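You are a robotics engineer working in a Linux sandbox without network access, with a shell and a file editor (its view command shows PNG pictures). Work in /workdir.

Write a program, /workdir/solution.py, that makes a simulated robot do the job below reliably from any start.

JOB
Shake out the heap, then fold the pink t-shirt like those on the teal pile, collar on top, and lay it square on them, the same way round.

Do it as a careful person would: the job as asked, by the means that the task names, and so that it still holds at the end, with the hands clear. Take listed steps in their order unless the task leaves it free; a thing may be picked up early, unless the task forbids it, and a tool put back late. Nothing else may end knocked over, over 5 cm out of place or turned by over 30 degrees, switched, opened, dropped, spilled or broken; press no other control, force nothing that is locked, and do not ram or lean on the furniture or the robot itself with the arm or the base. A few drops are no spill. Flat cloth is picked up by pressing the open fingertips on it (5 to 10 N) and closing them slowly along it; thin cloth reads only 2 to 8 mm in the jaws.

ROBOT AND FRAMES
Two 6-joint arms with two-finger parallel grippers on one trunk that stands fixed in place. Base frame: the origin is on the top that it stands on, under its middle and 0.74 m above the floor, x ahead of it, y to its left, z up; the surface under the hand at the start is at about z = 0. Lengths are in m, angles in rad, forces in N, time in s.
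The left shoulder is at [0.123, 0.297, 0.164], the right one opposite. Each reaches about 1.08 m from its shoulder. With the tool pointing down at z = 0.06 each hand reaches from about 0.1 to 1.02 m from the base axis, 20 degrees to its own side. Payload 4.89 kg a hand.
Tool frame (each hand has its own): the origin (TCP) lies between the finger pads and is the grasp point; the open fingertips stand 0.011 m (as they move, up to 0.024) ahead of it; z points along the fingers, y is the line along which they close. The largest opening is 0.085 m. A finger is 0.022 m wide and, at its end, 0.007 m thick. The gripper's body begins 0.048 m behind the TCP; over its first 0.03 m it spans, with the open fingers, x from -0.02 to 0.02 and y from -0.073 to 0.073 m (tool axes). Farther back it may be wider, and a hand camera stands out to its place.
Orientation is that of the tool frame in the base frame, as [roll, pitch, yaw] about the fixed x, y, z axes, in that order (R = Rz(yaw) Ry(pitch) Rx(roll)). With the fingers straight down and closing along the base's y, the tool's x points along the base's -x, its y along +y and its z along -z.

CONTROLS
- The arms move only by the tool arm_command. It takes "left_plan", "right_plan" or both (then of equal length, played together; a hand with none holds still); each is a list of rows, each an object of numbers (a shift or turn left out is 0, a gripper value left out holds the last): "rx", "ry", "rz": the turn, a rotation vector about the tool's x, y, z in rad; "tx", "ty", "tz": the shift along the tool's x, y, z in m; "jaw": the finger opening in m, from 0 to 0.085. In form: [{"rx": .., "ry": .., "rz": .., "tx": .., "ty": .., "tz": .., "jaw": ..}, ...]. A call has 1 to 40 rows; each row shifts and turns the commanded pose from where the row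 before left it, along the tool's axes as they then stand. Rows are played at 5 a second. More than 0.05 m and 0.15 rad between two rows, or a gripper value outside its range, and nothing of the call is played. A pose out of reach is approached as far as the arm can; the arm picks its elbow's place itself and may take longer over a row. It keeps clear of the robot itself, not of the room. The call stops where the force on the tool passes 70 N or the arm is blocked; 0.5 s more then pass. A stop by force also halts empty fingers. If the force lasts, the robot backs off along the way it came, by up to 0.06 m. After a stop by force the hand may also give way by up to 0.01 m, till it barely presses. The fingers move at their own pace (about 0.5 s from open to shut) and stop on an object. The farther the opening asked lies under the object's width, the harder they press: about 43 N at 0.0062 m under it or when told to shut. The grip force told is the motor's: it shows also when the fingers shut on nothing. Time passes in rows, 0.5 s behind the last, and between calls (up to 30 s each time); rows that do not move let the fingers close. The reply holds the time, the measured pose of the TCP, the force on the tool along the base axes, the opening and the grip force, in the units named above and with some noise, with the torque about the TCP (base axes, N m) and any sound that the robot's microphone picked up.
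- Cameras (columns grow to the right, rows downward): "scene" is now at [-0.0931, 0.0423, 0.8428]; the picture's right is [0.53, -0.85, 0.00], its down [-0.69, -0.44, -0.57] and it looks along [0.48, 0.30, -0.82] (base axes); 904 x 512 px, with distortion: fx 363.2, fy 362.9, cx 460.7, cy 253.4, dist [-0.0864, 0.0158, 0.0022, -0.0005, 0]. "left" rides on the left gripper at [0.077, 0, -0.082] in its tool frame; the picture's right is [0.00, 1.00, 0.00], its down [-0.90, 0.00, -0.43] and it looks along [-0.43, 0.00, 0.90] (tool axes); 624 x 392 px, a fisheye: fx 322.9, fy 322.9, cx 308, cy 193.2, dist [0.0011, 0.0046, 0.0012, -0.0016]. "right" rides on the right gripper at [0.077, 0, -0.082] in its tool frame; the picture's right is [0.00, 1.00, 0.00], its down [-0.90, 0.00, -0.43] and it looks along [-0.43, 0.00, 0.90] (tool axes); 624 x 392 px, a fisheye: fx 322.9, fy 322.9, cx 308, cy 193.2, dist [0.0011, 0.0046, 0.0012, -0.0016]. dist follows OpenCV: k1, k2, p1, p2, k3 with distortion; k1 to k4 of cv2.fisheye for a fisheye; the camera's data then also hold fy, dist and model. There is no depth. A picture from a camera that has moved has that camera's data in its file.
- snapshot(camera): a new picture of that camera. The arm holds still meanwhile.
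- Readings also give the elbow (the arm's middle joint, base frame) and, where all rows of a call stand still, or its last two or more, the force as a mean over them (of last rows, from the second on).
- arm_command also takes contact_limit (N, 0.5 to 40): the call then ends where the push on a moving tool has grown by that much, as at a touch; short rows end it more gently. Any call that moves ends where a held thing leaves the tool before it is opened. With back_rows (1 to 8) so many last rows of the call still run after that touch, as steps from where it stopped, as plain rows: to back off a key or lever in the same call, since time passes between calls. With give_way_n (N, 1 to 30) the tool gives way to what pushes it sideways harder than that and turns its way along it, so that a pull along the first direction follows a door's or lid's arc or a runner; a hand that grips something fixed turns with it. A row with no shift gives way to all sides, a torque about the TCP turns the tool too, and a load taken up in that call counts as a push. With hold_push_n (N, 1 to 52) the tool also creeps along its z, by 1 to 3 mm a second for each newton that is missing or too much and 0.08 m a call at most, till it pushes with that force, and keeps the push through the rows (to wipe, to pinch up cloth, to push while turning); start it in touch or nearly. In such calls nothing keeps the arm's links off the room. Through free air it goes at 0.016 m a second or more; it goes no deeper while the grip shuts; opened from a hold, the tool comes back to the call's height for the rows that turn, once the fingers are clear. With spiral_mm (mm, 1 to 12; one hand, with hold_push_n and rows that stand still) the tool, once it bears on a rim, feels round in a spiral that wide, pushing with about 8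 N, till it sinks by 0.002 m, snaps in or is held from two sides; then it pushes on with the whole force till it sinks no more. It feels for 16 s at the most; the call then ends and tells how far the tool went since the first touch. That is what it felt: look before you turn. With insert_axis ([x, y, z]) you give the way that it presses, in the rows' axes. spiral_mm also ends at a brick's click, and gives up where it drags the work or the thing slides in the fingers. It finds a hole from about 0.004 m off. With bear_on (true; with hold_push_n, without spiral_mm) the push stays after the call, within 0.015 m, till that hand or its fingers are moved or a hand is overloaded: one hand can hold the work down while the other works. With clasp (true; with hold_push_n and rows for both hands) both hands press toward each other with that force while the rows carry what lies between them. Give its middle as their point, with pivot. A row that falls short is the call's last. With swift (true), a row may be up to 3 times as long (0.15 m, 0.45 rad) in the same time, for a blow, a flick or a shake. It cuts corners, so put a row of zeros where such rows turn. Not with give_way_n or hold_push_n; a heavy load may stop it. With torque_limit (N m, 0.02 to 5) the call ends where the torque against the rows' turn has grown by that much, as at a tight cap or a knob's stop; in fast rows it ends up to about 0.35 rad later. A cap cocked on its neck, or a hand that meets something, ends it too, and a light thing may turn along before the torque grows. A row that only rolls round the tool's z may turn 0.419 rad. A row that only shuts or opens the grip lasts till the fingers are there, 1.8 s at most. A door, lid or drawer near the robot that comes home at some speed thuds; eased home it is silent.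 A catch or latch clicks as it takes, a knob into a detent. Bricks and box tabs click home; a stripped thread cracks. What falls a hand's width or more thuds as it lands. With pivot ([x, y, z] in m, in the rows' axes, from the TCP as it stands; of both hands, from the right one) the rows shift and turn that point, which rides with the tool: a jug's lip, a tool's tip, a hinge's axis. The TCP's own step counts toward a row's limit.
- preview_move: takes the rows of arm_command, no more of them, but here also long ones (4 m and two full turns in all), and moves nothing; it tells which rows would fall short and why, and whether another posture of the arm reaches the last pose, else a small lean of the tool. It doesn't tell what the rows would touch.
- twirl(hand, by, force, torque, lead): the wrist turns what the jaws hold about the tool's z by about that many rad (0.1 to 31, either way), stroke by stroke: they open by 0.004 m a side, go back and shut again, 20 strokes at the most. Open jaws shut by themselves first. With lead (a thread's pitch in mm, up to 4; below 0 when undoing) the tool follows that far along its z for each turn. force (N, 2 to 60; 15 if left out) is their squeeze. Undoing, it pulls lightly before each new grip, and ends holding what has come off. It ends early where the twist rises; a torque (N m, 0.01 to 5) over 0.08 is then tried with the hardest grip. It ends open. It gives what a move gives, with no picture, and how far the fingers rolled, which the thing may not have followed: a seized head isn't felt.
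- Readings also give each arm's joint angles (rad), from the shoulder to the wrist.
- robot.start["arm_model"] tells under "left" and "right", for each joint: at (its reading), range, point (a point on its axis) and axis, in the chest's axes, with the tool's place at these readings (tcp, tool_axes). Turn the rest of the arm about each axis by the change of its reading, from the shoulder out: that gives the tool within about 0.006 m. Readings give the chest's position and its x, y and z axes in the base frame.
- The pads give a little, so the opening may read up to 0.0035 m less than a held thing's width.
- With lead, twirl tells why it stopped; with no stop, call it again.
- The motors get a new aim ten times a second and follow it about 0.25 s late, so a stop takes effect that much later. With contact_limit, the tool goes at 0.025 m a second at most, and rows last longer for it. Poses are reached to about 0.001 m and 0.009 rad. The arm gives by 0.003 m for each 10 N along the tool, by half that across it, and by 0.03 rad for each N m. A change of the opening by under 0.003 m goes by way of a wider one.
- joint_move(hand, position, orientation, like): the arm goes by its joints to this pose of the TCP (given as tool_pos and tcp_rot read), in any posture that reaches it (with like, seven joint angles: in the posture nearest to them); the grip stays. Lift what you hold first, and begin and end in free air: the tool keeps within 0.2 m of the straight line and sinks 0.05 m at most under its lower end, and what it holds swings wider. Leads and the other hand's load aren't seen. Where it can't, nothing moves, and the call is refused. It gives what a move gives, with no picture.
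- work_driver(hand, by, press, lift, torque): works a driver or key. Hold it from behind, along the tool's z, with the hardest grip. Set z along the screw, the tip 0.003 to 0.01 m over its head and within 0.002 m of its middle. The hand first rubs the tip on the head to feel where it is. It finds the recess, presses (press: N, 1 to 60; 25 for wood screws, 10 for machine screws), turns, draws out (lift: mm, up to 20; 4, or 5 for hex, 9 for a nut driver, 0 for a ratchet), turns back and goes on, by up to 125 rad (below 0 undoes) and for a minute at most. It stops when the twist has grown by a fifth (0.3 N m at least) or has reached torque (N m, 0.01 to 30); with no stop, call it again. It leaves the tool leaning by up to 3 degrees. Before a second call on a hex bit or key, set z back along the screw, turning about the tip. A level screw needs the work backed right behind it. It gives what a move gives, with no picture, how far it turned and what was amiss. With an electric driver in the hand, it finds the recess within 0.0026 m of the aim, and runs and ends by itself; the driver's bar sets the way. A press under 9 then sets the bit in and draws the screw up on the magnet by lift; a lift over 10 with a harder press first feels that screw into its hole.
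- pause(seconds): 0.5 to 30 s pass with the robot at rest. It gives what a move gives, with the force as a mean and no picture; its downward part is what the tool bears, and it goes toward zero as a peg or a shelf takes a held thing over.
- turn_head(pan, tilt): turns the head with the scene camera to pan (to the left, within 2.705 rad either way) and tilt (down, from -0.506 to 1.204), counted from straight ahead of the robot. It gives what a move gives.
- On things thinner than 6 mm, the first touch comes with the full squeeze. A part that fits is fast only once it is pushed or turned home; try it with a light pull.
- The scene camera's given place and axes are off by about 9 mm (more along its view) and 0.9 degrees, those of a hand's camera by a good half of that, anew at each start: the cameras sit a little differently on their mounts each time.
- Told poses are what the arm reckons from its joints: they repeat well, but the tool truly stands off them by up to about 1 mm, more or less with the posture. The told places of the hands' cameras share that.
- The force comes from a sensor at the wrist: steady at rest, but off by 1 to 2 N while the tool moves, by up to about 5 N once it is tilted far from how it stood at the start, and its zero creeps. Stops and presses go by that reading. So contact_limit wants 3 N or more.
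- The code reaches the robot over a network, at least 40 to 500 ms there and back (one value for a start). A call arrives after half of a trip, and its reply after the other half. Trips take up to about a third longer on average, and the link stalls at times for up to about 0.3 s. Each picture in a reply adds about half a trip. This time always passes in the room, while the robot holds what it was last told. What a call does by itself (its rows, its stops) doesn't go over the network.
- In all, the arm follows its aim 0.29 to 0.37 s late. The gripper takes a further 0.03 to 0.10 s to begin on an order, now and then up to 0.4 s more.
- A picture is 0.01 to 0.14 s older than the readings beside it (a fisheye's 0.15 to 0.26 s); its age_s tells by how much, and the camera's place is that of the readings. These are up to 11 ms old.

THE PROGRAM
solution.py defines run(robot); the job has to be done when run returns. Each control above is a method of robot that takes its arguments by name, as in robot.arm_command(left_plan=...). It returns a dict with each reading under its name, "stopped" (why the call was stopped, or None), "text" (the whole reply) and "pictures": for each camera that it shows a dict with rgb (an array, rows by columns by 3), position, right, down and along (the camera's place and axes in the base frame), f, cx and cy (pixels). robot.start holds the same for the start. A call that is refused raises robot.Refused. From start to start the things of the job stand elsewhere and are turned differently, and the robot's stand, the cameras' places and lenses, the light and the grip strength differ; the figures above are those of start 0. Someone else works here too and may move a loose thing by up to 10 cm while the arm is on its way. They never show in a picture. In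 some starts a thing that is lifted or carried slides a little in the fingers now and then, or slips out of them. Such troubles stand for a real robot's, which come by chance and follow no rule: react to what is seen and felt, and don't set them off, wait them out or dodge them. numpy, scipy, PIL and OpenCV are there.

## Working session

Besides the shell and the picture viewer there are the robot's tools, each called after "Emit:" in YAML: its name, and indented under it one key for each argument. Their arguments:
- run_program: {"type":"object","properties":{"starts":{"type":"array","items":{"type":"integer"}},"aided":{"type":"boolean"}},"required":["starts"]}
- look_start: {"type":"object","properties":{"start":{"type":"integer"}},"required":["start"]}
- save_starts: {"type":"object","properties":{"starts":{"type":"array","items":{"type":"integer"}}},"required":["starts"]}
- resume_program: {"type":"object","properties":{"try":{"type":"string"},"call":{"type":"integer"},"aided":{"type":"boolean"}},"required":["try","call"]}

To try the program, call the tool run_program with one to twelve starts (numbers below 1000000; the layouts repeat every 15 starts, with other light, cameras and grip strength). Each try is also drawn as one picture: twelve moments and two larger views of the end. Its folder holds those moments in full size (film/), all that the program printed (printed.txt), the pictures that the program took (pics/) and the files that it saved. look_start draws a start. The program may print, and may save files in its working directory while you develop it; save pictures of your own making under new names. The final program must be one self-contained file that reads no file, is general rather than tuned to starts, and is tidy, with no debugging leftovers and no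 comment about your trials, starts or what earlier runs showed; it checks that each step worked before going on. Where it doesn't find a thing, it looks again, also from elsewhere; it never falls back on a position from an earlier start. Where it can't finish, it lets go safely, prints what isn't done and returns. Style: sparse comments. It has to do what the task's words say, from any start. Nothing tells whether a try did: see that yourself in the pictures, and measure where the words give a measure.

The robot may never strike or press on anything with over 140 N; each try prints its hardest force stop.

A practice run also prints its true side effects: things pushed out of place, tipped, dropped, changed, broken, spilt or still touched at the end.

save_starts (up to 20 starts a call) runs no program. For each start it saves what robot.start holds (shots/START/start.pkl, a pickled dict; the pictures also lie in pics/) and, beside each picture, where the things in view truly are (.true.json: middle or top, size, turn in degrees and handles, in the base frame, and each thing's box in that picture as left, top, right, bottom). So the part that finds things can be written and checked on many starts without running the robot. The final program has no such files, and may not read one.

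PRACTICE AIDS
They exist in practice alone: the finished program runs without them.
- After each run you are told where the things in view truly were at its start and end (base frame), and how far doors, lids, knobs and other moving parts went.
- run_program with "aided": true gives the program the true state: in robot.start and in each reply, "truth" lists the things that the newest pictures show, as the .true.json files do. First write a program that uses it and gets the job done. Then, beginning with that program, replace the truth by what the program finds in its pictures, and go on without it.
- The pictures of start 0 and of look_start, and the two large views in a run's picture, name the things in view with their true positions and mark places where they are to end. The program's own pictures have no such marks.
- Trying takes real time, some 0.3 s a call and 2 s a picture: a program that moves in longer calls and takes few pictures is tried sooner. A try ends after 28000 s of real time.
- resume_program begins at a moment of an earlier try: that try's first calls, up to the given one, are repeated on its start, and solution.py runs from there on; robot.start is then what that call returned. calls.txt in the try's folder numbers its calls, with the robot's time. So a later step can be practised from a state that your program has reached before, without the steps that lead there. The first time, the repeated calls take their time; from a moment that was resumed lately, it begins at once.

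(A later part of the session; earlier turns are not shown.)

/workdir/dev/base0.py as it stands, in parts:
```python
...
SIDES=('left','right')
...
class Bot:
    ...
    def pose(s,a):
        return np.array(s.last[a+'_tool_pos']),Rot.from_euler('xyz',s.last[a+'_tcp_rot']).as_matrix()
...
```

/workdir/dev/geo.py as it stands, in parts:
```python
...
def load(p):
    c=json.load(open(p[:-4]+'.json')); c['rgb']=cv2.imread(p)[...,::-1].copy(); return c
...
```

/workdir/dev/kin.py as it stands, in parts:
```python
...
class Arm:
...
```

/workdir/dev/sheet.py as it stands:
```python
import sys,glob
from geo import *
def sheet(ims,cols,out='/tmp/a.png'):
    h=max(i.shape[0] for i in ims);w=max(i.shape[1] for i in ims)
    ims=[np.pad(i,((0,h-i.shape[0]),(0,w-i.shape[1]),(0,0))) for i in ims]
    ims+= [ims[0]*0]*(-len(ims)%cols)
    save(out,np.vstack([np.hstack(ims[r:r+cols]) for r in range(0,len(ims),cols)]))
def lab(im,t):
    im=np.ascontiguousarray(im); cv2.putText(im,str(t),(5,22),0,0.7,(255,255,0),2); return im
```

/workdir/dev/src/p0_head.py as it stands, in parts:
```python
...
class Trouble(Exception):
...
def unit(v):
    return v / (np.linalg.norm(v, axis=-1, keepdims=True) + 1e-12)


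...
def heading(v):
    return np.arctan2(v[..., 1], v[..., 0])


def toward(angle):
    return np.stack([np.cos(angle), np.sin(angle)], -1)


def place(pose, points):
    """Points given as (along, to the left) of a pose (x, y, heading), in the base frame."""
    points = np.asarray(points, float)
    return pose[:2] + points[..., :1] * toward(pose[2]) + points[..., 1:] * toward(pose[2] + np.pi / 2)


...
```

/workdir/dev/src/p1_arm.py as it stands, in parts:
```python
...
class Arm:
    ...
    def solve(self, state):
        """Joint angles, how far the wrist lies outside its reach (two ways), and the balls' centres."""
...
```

View /tmp/a.png

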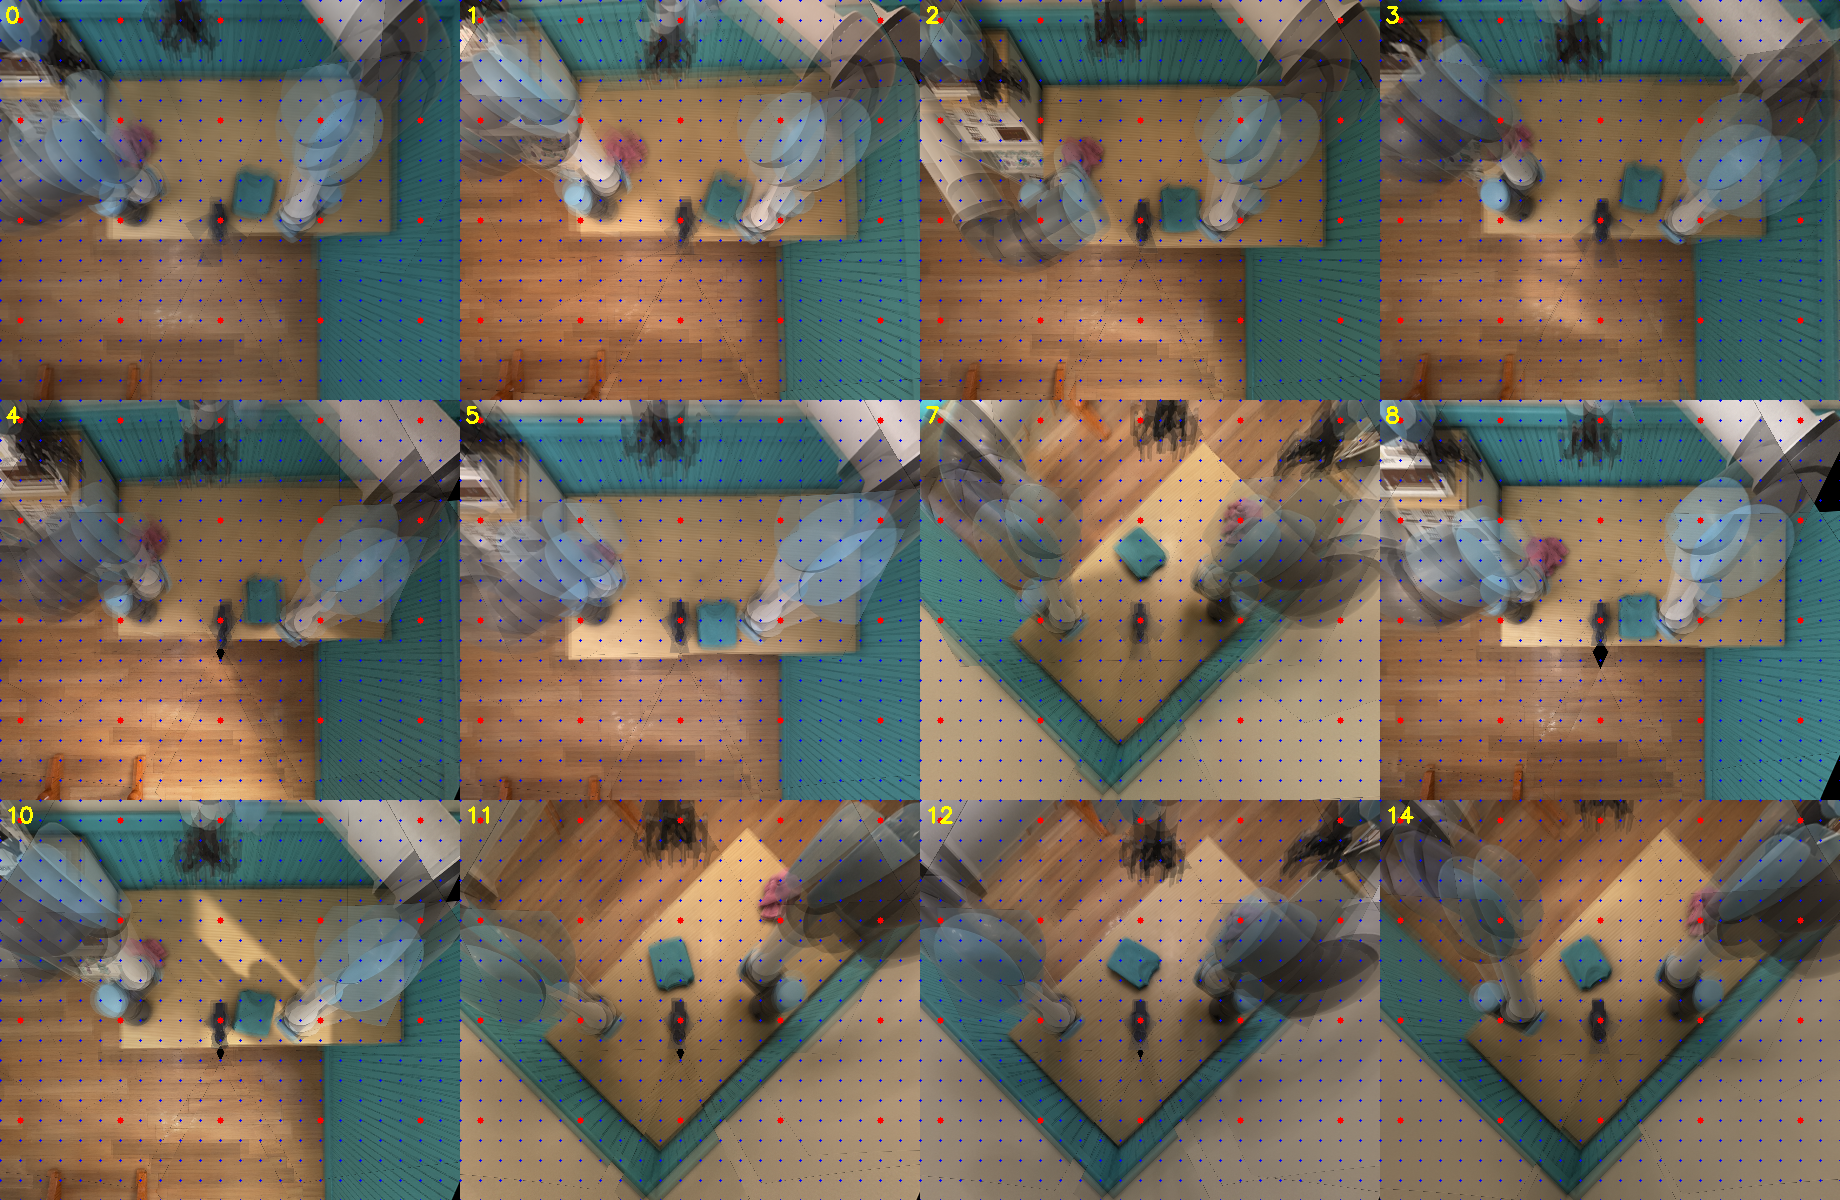

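```bash
cd /workdir/dev; cat > src/p3_vision.py <<'E'
# ---------------------------------------------------------------- pictures

def project(camera, points):
    d = np.asarray(points, float) - camera["position"]
    x, y, z = (d @ np.asarray(camera[axis]) for axis in ("right", "down", "along"))
    k = camera["dist"]
    if camera["model"] == "fisheye":
        r = np.hypot(x, y) + 1e-12
        t = np.arctan2(r, z)
        scale = t * np.polyval([k[3], k[2], k[1], k[0], 1], t * t) / r
        u, v, valid = x * scale, y * scale, t < 1.1
    else:
        a, b = x / np.maximum(z, 1e-3), y / np.maximum(z, 1e-3)
        r2 = a * a + b * b
        scale = np.polyval([k[4], k[1], k[0], 1], r2)
        u = a * scale + 2 * k[2] * a * b + k[3] * (r2 + 2 * a * a)
        v = b * scale + 2 * k[3] * a * b + k[2] * (r2 + 2 * b * b)
        valid = (z > 0.02) & (r2 < 2.6)
    pixels = np.stack([camera["f"] * u + camera["cx"], camera["fy"] * v + camera["cy"]], -1)
    return np.where(valid[..., None], pixels, -1e4)


class View:
    """A picture redrawn from above on the plane at height z. Rows run along x and columns along y."""

    def __init__(self, camera, balls, centre, half, step=0.0015, z=0.005):
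        self.step, self.origin = step, np.asarray(centre, float)[:2] - half
        cells = np.arange(int(2 * half / step))
        self.xy = self.origin + step * np.stack(np.meshgrid(cells, cells, indexing="ij"), -1)
        pixels = project(camera, np.dstack([self.xy, np.full(self.xy.shape[:2], z)])).astype(np.float32)
        clear = np.full(camera["rgb"].shape[:2], 255, np.uint8)
        ring = toward(np.linspace(0, 2 * np.pi, 16))
        for *ball, radius in balls:
            ray = np.array(ball) - camera["position"]
            if np.linalg.norm(ray) > 1.5 * radius:
                a = unit(np.cross(ray, camera["right"]))
                rim = project(camera, ball + 1.1 * radius * ring @ [a, unit(np.cross(ray, a))])
                if (rim[:, 0] > -1e4).sum() > 2:
                    cv2.fillConvexPoly(clear, cv2.convexHull(rim[rim[:, 0] > -1e4].astype(np.int32)), 0)
        self.rgb = cv2.remap(np.ascontiguousarray(camera["rgb"]), pixels, None, cv2.INTER_CUBIC).astype(np.float32)
        self.seen = cv2.remap(clear, pixels, None, cv2.INTER_LINEAR) == 255
        smooth = cv2.GaussianBlur(self.rgb, (0, 0), 0.8)
        self.hue, self.saturation, self.value = np.moveaxis(cv2.cvtColor(smooth / 255, cv2.COLOR_RGB2HSV), -1, 0)

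    def at(self, image, points):
        cells = np.moveaxis((np.asarray(points) - self.origin) / self.step, -1, 0)
        return ndimage.map_coordinates(image.astype(np.float32), cells, order=1, mode="nearest")

    def teal(self):
        return (abs(self.hue - 178) < 38) & (self.saturation > 0.15) & self.seen


class Table:
    """The table top as a rectangle, and which of its edges stand against a wall."""

    def __init__(self, views):
        view = views[0]
        seen = np.sum([v.seen for v in views], 0)

        def mean(images):
            return np.sum([image * v.seen for image, v in zip(images, views)], 0) / np.maximum(seen, 1)

        teal = mean([v.teal() for v in views])
        hue, saturation = mean([v.hue for v in views]), mean([v.saturation for v in views])
        near = (seen > 0) & (np.linalg.norm(view.xy - [0.15, 0], axis=-1) < 0.25) & (abs(hue - 35) < 20)
        if near.sum() < 50:
            raise Trouble("the table isn't in view")
        unlike = np.hypot((hue - np.median(hue[near])) / 4.5, (saturation - np.median(saturation[near])) / 0.2)
        likeness = (np.clip(2 - 2 * unlike, -1, 1) - 2 * teal) * (seen > 0)
        likeness[(np.linalg.norm(view.xy, axis=-1) < 0.45) & (teal > 0.3)] = -0.3
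        line = np.arange(-1.2, 1.2, 0.01)
        grid = np.stack(np.meshgrid(line, line, indexing="ij"), -1)
        zero, best = len(line) // 2, -np.inf
        for turn in np.radians(np.arange(-45, 45, 1.0)):
            turned = view.at(likeness, place(np.array([0, 0, turn]), grid))
            spans, score = [slice(zero - 10, zero + 30), slice(zero - 30, zero + 30)], 0
            for axis in (0, 1, 0, 1, 0, 1):
                sums = np.cumsum(turned[:, spans[1]].sum(1) if axis == 0 else turned[spans[0]].sum(0))
                low, high = np.argmin(sums[:zero]), zero + np.argmax(sums[zero:])
                spans[axis], score = slice(low + 1, high + 1), sums[high] - sums[low]
            if score > best:
                best, self.pose = score, np.array([0, 0, turn])
                self.extent = np.array([[line[s.start] - 0.005, line[s.stop - 1] + 0.005] for s in spans])
        self.normals = toward(self.pose[2] + np.pi * np.array([1, 0, 1.5, 0.5]))
        self.offsets = self.extent.ravel() * [-1, 1, -1, 1]
        past = self.past(view.xy)
        strips = [(past[..., k] > 0.02) & (past[..., k] < 0.09) & (np.delete(past, k, -1).max(-1) < 0) & (seen > 0)
                  for k in range(4)]
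        self.walls = np.array([strip.sum() < 20 or teal[strip].mean() > 0.4 for strip in strips])

    def past(self, points):
        """How far points lie beyond each edge."""
        return points[..., :2] @ self.normals.T - self.offsets


E
cat > src/p2_plan.py <<'E'
POST = np.array([[0, 0, 0.04, 0.055], [0.02, 0, 0.1, 0.035], [-0.07, 0, 0.1, 0.04], [-0.16, 0, 0.84, 0.11]]
                + [[-0.16 * t, 0, 0.1 + 0.7 * t, 0.028] for t in np.linspace(0, 1, 12)])
E
cat > lib.py <<'E'
import glob,pickle,re,json
for f in sorted(glob.glob('/workdir/dev/src/p[0-4]*.py')): exec(compile(open(f).read(),f,'exec'))
from geo import load,save
from sheet import sheet,lab
def start(s): return pickle.load(open(f'/workdir/shots/{s}/start.pkl','rb'))
def arms_of(st): return [Arm(st['arm_model'][a],np.array(st['chest position'])) for a in SIDES]
def state_of(rep,arms):
    out=[]
    for a,arm in zip(SIDES,arms):
        R=Rotation.from_euler('xyz',rep[a+'_tcp_rot']).as_matrix(); p=np.array(rep[a+'_tool_pos'])+TIP*R[:,2]
        e=Rotation.from_matrix(R*[-1,1,-1]).as_euler('ZYX')*[1,-1,1]
        out.append([*p,*e])
    return np.array(out)
def balls_of(st,arms):
    S=state_of(st,arms)
    return np.vstack([np.c_[arm.solve(s)[2],Arm.RADII] for arm,s in zip(arms,S)]+[POST])
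def show(img): return np.ascontiguousarray(np.clip(img,0,255).astype(np.uint8)[::-1,::-1])
def px(view,p):
    n=view.xy.shape[0]; c=(np.asarray(p)-view.origin)/view.step
    return np.int32(np.round(np.stack([n-1-c[...,1],n-1-c[...,0]],-1)))
E
cat > t.py <<'E'
from lib import *
import time
ims=[];T={}
for s in (0,1,2,3,4,5,7,8,10,11,12,14):
    st=start(s); arms=arms_of(st); B=balls_of(st,arms)
    t0=time.time()
    V=[View(load(p),B,(0,0),1.2,0.008,0) for p in sorted(glob.glob(f'../runs/013_start{s}/pics/*scene.png'))]
    t=Table(V); T[s]=t.__dict__
    print(s,np.degrees(t.pose[2]).round(),t.extent.round(2).tolist(),np.diff(t.extent).ravel().round(2),t.walls,round(time.time()-t0,1))
    n=np.sum([v.seen for v in V],0)
    im=show(np.sum([v.rgb*v.seen[...,None] for v in V],0)/np.maximum(n,1)[...,None])
    e=t.extent; cv2.polylines(im,[px(V[0],place(t.pose,[[e[0,0],e[1,0]],[e[0,1],e[1,0]],[e[0,1],e[1,1]],[e[0,0],e[1,1]]]))],True,(255,0,0),1)
    ims.append(lab(cv2.resize(im,None,fx=1.4,fy=1.4),s))
sheet(ims,4); pickle.dump(T,open('tables.pkl','wb'))
E
python3 t.py
```

```text
0 2.0 [[-0.07, 0.67], [-0.75, 0.56]] [0.74 1.31] [False  True False False] 0.5
1 1.0 [[-0.08, 0.66], [-0.8, 0.5]] [0.74 1.3 ] [False False  True False] 0.5
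2 1.0 [[-0.13, 0.65], [-0.87, 0.49]] [0.78 1.36] [False  True  True False] 0.5
3 0.0 [[-0.07, 0.68], [-0.7, 0.6]] [0.75 1.3 ] [False  True False False] 0.5
4 0.0 [[-0.08, 0.65], [-0.78, 0.52]] [0.73 1.3 ] [False  True  True False] 0.5
5 2.0 [[-0.17, 0.6], [-0.8, 0.57]] [0.77 1.37] [False  True False False] 0.4
7 -44.0 [[-0.41, 0.87], [-0.34, 0.42]] [1.28 0.76] [False False  True False] 0.4
8 1.0 [[-0.13, 0.65], [-0.81, 0.51]] [0.78 1.32] [False  True False False] 0.5
10 2.0 [[-0.13, 0.58], [-0.74, 0.51]] [0.71 1.25] [False False False False] 0.5
11 -44.0 [[-0.45, 0.93], [-0.36, 0.44]] [1.38 0.8 ] [False False  True False] 0.5
12 -45.0 [[-0.41, 0.9], [-0.31, 0.43]] [1.31 0.74] [False False False False] 0.5
14 -43.0 [[-0.45, 0.92], [-0.32, 0.44]] [1.37 0.76] [False False  True False] 0.5
```

View /tmp/a.png

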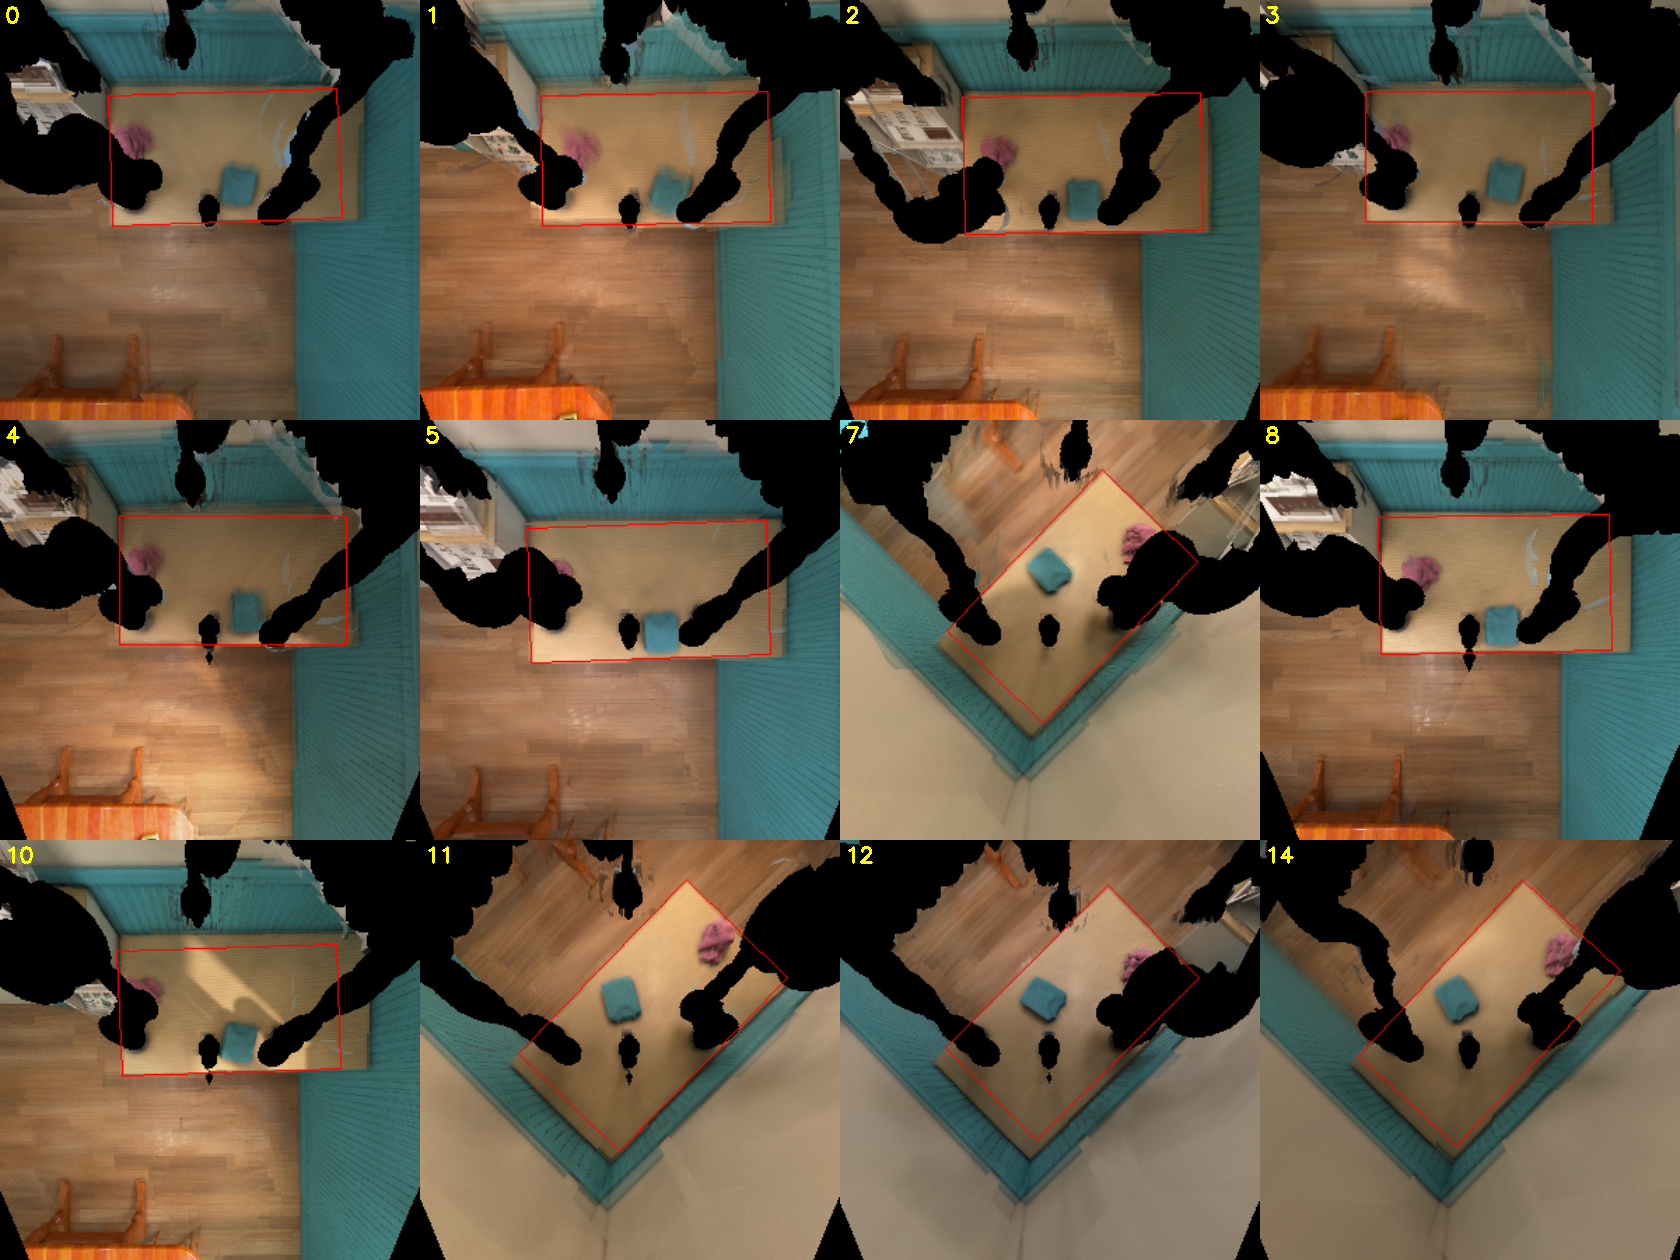

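```bash
cd /workdir/dev; python3 - <<'E'
s=open('src/p3_vision.py').read()
s=s.replace("""        unlike = np.hypot((hue - np.median(hue[near])) / 4.5, (saturation - np.median(saturation[near])) / 0.2)
""","""        redder = np.median(hue[near]) - hue
        unlike = np.hypot(np.maximum(redder / 4.5, -redder / 40), (saturation - np.median(saturation[near])) / 0.25)
""")
open('src/p3_vision.py','w').write(s)
E
python3 t.py
```

```text
0 1.0 [[-0.07, 0.7], [-0.84, 0.58]] [0.77 1.42] [False  True  True False] 0.5
1 1.0 [[-0.08, 0.68], [-0.82, 0.51]] [0.76 1.33] [False  True  True False] 0.5
2 0.0 [[-0.13, 0.67], [-0.91, 0.54]] [0.8  1.45] [False  True  True False] 0.4
3 0.0 [[-0.07, 0.7], [-0.8, 0.61]] [0.77 1.41] [False  True  True False] 0.5
4 0.0 [[-0.09, 0.67], [-0.81, 0.54]] [0.76 1.35] [False  True  True False] 0.5
5 1.0 [[-0.17, 0.62], [-0.87, 0.58]] [0.79 1.45] [False  True  True False] 0.5
7 -45.0 [[-1.19, 1.2], [-1.19, 0.42]] [2.39 1.61] [False False False False] 0.5
8 0.0 [[-0.12, 0.67], [-0.91, 0.56]] [0.79 1.47] [False  True  True False] 0.5
10 1.0 [[-0.13, 0.65], [-0.9, 0.52]] [0.78 1.42] [False  True  True False] 0.5
11 -44.0 [[-1.19, 1.2], [-1.19, 0.44]] [2.39 1.63] [False False False False] 0.5
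12 -45.0 [[-1.19, 1.2], [-1.19, 0.42]] [2.39 1.61] [False False False False] 0.5
14 -44.0 [[-1.19, 1.2], [-1.19, 0.44]] [2.39 1.63] [False False False False] 0.5
```

View /tmp/a.png

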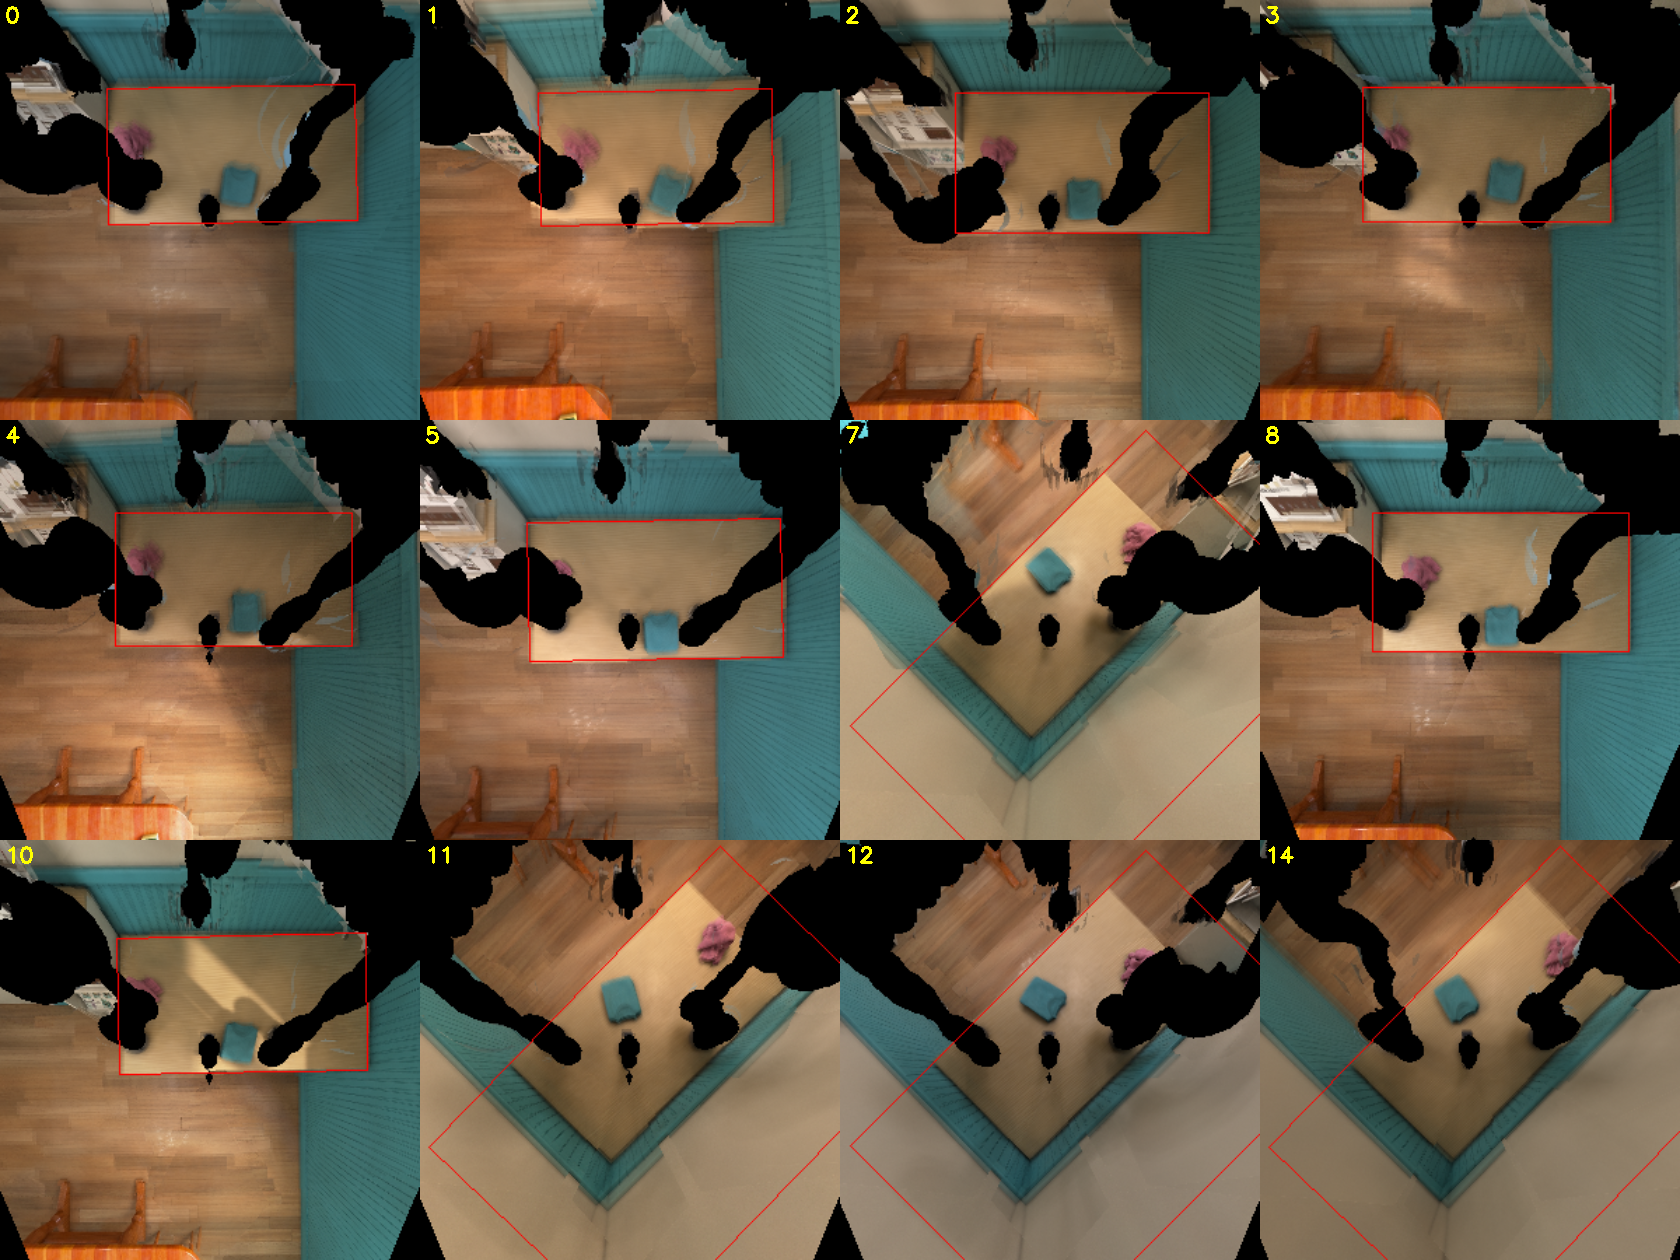

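```bash
cd /workdir/dev; python3 - <<'E'
s=open('src/p3_vision.py').read()
a=s.index("        likeness = (np.clip"); b=s.index("        self.normals = ")
s=s[:a]+'''        likeness = np.clip(2.4 - 2.4 * unlike, -2, 1) * (seen > 0)
        likeness[(mean([v.pink() for v in views]) > 0.2) | (np.linalg.norm(view.xy, axis=-1) < 0.45) & (teal > 0.2)] = 0
        line = np.arange(-1.2, 1.2, 0.01)
        grid = np.stack(np.meshgrid(line, line, indexing="ij"), -1)
        zero, best = len(line) // 2, -np.inf

        def edge(profile):
            sums = np.cumsum(profile)
            fallen = np.maximum.accumulate(sums) - sums > 4
            return np.argmax(sums[:np.argmax(fallen) if fallen.any() else None])

        for turn in np.radians(np.arange(-45, 45, 1.0)):
            turned = view.at(likeness, place(np.array([0, 0, turn]), grid))
            spans = [slice(zero - 5, zero + 30), slice(zero - 30, zero + 30)]
            for axis in (0, 1, 0, 1, 0, 1):
                profile = turned[:, spans[1]].mean(1) if axis == 0 else turned[spans[0]].mean(0)
                spans[axis] = slice(zero - edge(profile[zero::-1]), zero + edge(profile[zero:]) + 1)
            if turned[tuple(spans)].sum() > best:
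                best, self.pose = turned[tuple(spans)].sum(), np.array([0, 0, turn])
                self.extent = np.array([[line[s.start] - 0.005, line[s.stop - 1] + 0.005] for s in spans])
'''+s[b:]
s=s.replace('''    def teal(self):''','''    def pink(self):
        return (((self.hue > 300) | (self.hue < 8)) & (self.saturation > 0.2) & (self.value > 0.1)) & self.seen

    def teal(self):''')
open('src/p3_vision.py','w').write(s)
E
python3 t.py
```

```text
0 1.0 [[-0.07, 0.7], [-0.85, 0.58]] [0.77 1.43] [False  True  True False] 0.5
1 1.0 [[-0.08, 0.71], [-0.82, 0.51]] [0.79 1.33] [False  True  True False] 0.5
2 0.0 [[-0.13, 0.67], [-0.91, 0.53]] [0.8  1.44] [False  True  True False] 0.5
3 0.0 [[-0.07, 0.7], [-0.8, 0.61]] [0.77 1.41] [False  True  True False] 0.5
4 0.0 [[-0.09, 0.68], [-0.81, 0.55]] [0.77 1.36] [False  True  True False] 0.5
5 1.0 [[-0.17, 0.62], [-0.87, 0.58]] [0.79 1.45] [False  True  True False] 0.5
7 31.0 [[-1.2, 0.47], [-1.2, 0.47]] [1.67 1.67] [False False False  True] 0.5
8 0.0 [[-0.12, 0.67], [-0.91, 0.53]] [0.79 1.44] [False  True  True False] 0.5
10 1.0 [[-0.13, 0.66], [-0.9, 0.52]] [0.79 1.42] [False  True  True False] 0.5
11 -13.0 [[-1.2, 0.68], [-1.2, 1.2]] [1.88 2.4 ] [False False False  True] 0.5
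12 -22.0 [[-1.2, 0.91], [-1.2, 0.31]] [2.11 1.51] [False False False False] 0.5
14 -20.0 [[-1.2, 0.92], [-1.2, 0.33]] [2.12 1.53] [False False False False] 0.5
```

```bash
cd /workdir/dev; python3 - <<'E'
s=open('src/p3_vision.py').read()
a=s.index("        likeness = np.clip"); b=s.index("        self.normals = ")
s=s[:a]+'''        likeness = np.clip(2.4 - 2.4 * unlike, -2, 1) * (seen > 0)
        likeness[mean([v.pink() for v in views]) + teal > 0.2] = 0
        labels = ndimage.label(teal > 0.6)[0]
        panel = (teal > 0.6) & (np.bincount(labels.ravel())[labels] * view.step ** 2 > 0.08)
        radius, bearing = np.linalg.norm(view.xy, axis=-1), np.degrees(heading(view.xy)).astype(int) % 360
        nearest = np.full(360, np.inf)
        np.minimum.at(nearest, bearing[panel], radius[panel])
        likeness[radius >= nearest[bearing]] = -2
        line = np.arange(-1.2, 1.2, 0.01)
        grid = np.stack(np.meshgrid(line, line, indexing="ij"), -1)
        zero, best = len(line) // 2, -np.inf
        for turn in np.radians(np.arange(-45, 45, 1.0)):
            turned = view.at(likeness, place(np.array([0, 0, turn]), grid))
            spans = [slice(zero - 5, zero + 30), slice(zero - 30, zero + 30)]
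            for axis in (0, 1, 0, 1, 0, 1):
                sums = np.cumsum(turned[:, spans[1]].sum(1) if axis == 0 else turned[spans[0]].sum(0))
                spans[axis] = slice(np.argmin(sums[:zero]) + 1, zero + np.argmax(sums[zero:]) + 1)
            if turned[tuple(spans)].sum() > best:
                best, self.pose = turned[tuple(spans)].sum(), np.array([0, 0, turn])
                self.extent = np.array([[line[s.start] - 0.005, line[s.stop - 1] + 0.005] for s in spans])
'''+s[b:]
open('src/p3_vision.py','w').write(s)
E
python3 t.py
```

```text
0 1.0 [[-0.07, 0.71], [-0.85, 0.58]] [0.78 1.43] [False  True  True False] 0.4
1 1.0 [[-0.09, 0.73], [-0.82, 0.51]] [0.82 1.33] [False  True  True False] 0.4
2 0.0 [[-0.13, 0.68], [-0.91, 0.53]] [0.81 1.44] [False  True  True False] 0.4
3 0.0 [[-0.07, 0.71], [-0.8, 0.61]] [0.78 1.41] [False  True  True False] 0.4
4 0.0 [[-0.09, 0.7], [-0.81, 0.55]] [0.79 1.36] [False  True  True False] 0.4
5 1.0 [[-0.17, 0.63], [-0.89, 0.58]] [0.8  1.47] [False  True  True False] 0.4
7 -45.0 [[-0.51, 1.2], [-0.36, 0.42]] [1.71 0.78] [ True False  True False] 0.4
8 0.0 [[-0.13, 0.67], [-0.91, 0.52]] [0.8  1.43] [False  True  True False] 0.4
10 1.0 [[-0.13, 0.66], [-0.91, 0.52]] [0.79 1.43] [False  True  True False] 0.4
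11 -45.0 [[-0.53, 0.92], [-0.37, 0.45]] [1.45 0.82] [ True False  True False] 0.4
12 -45.0 [[-0.52, 0.9], [-0.37, 0.43]] [1.42 0.8 ] [ True False  True False] 0.4
14 -44.0 [[-0.53, 0.92], [-0.37, 0.44]] [1.45 0.81] [ True False  True False] 0.4
```

```bash
cd /workdir/dev; cat > t2.py <<'E'
from lib import *
ims=[]
for s in (7,12,1,2):
    st=start(s); arms=arms_of(st); B=balls_of(st,arms)
    V=[View(load(p),B,(0,0),1.2,0.008,0) for p in sorted(glob.glob(f'../runs/013_start{s}/pics/*scene.png'))]
    n=np.maximum(np.sum([v.seen for v in V],0),1)
    for name,lo,hi in (('hue',15,50),('saturation',0.1,0.7),('value',0,1)):
        m=np.sum([getattr(v,name)*v.seen for v in V],0)/n
        ims.append(lab(cv2.resize(cv2.applyColorMap(show((m-lo)/(hi-lo)*255),cv2.COLORMAP_TURBO)[...,::-1],None,fx=1.3,fy=1.3),f'{s} {name}'))
sheet([ims[i*3+j] for j in range(3) for i in range(4)],4)
E
python3 t2.py
```

```text
(no output)
```

View /tmp/a.png

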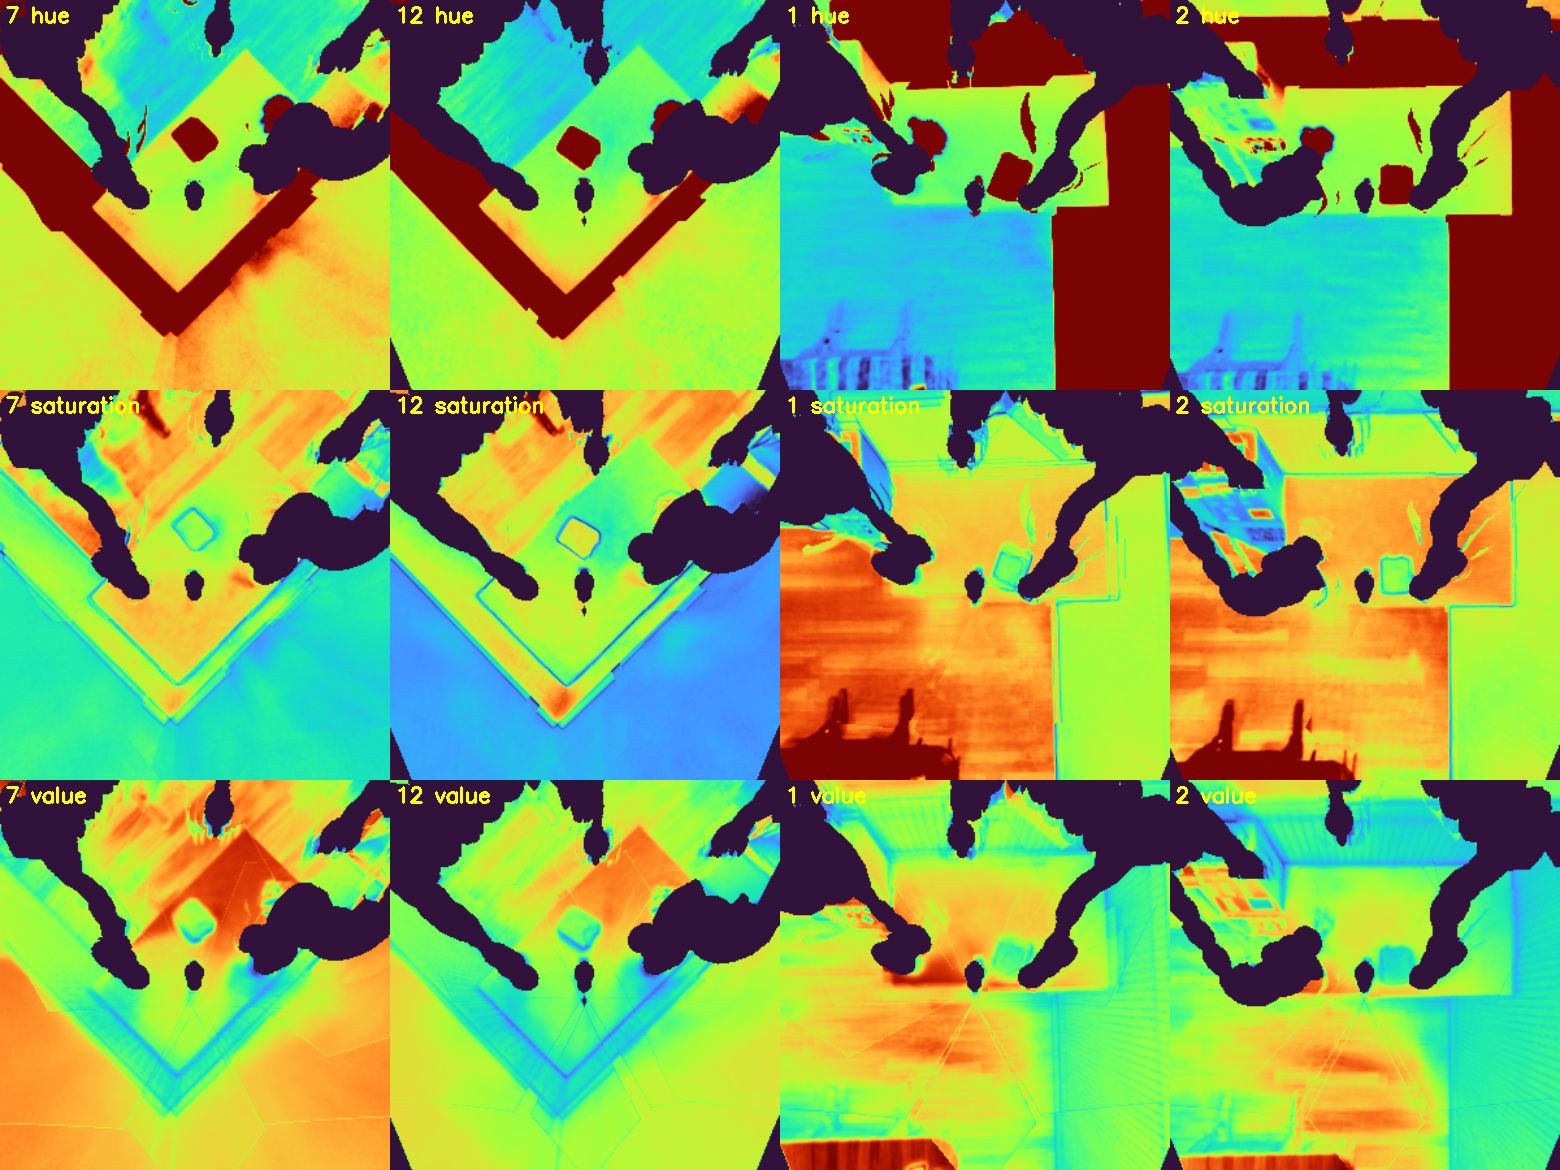

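```bash
cd /workdir/dev; python3 - <<'E'
s=open('src/p3_vision.py').read()
s=s.replace("""        redder = np.median(hue[near]) - hue
        unlike = np.hypot(np.maximum(redder / 4.5, -redder / 40), (saturation - np.median(saturation[near])) / 0.25)
""","""        redder, paler = np.median(hue[near]) - hue, np.median(saturation[near]) - saturation
        unlike = np.hypot(np.maximum(redder / 3.6, -redder / 40), np.maximum(paler / 0.15, -paler / 0.35))
""")
open('src/p3_vision.py','w').write(s)
E
python3 t.py
```

```text
0 1.0 [[-0.07, 0.71], [-0.85, 0.57]] [0.78 1.42] [False  True  True False] 0.5
1 0.0 [[-0.08, 0.73], [-0.81, 0.51]] [0.81 1.32] [False  True  True False] 0.5
2 0.0 [[-0.12, 0.67], [-0.9, 0.5]] [0.79 1.4 ] [False  True  True False] 0.5
3 -1.0 [[-0.07, 0.7], [-0.79, 0.59]] [0.77 1.38] [False  True  True False] 0.5
4 0.0 [[-0.08, 0.69], [-0.81, 0.52]] [0.77 1.33] [False  True  True False] 0.5
5 1.0 [[-0.17, 0.62], [-0.89, 0.57]] [0.79 1.46] [False  True  True False] 0.5
7 -44.0 [[-0.5, 0.87], [-0.36, 0.41]] [1.37 0.77] [ True False  True False] 0.5
8 0.0 [[-0.12, 0.67], [-0.91, 0.51]] [0.79 1.42] [False  True  True False] 0.5
10 1.0 [[-0.13, 0.65], [-0.89, 0.51]] [0.78 1.4 ] [False  True  True False] 0.5
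11 -44.0 [[-0.53, 0.92], [-0.37, 0.44]] [1.45 0.81] [ True False  True False] 0.5
12 -45.0 [[-0.51, 0.9], [-0.37, 0.42]] [1.41 0.79] [ True False  True False] 0.5
14 -44.0 [[-0.53, 0.91], [-0.36, 0.44]] [1.44 0.8 ] [ True False  True False] 0.5
```

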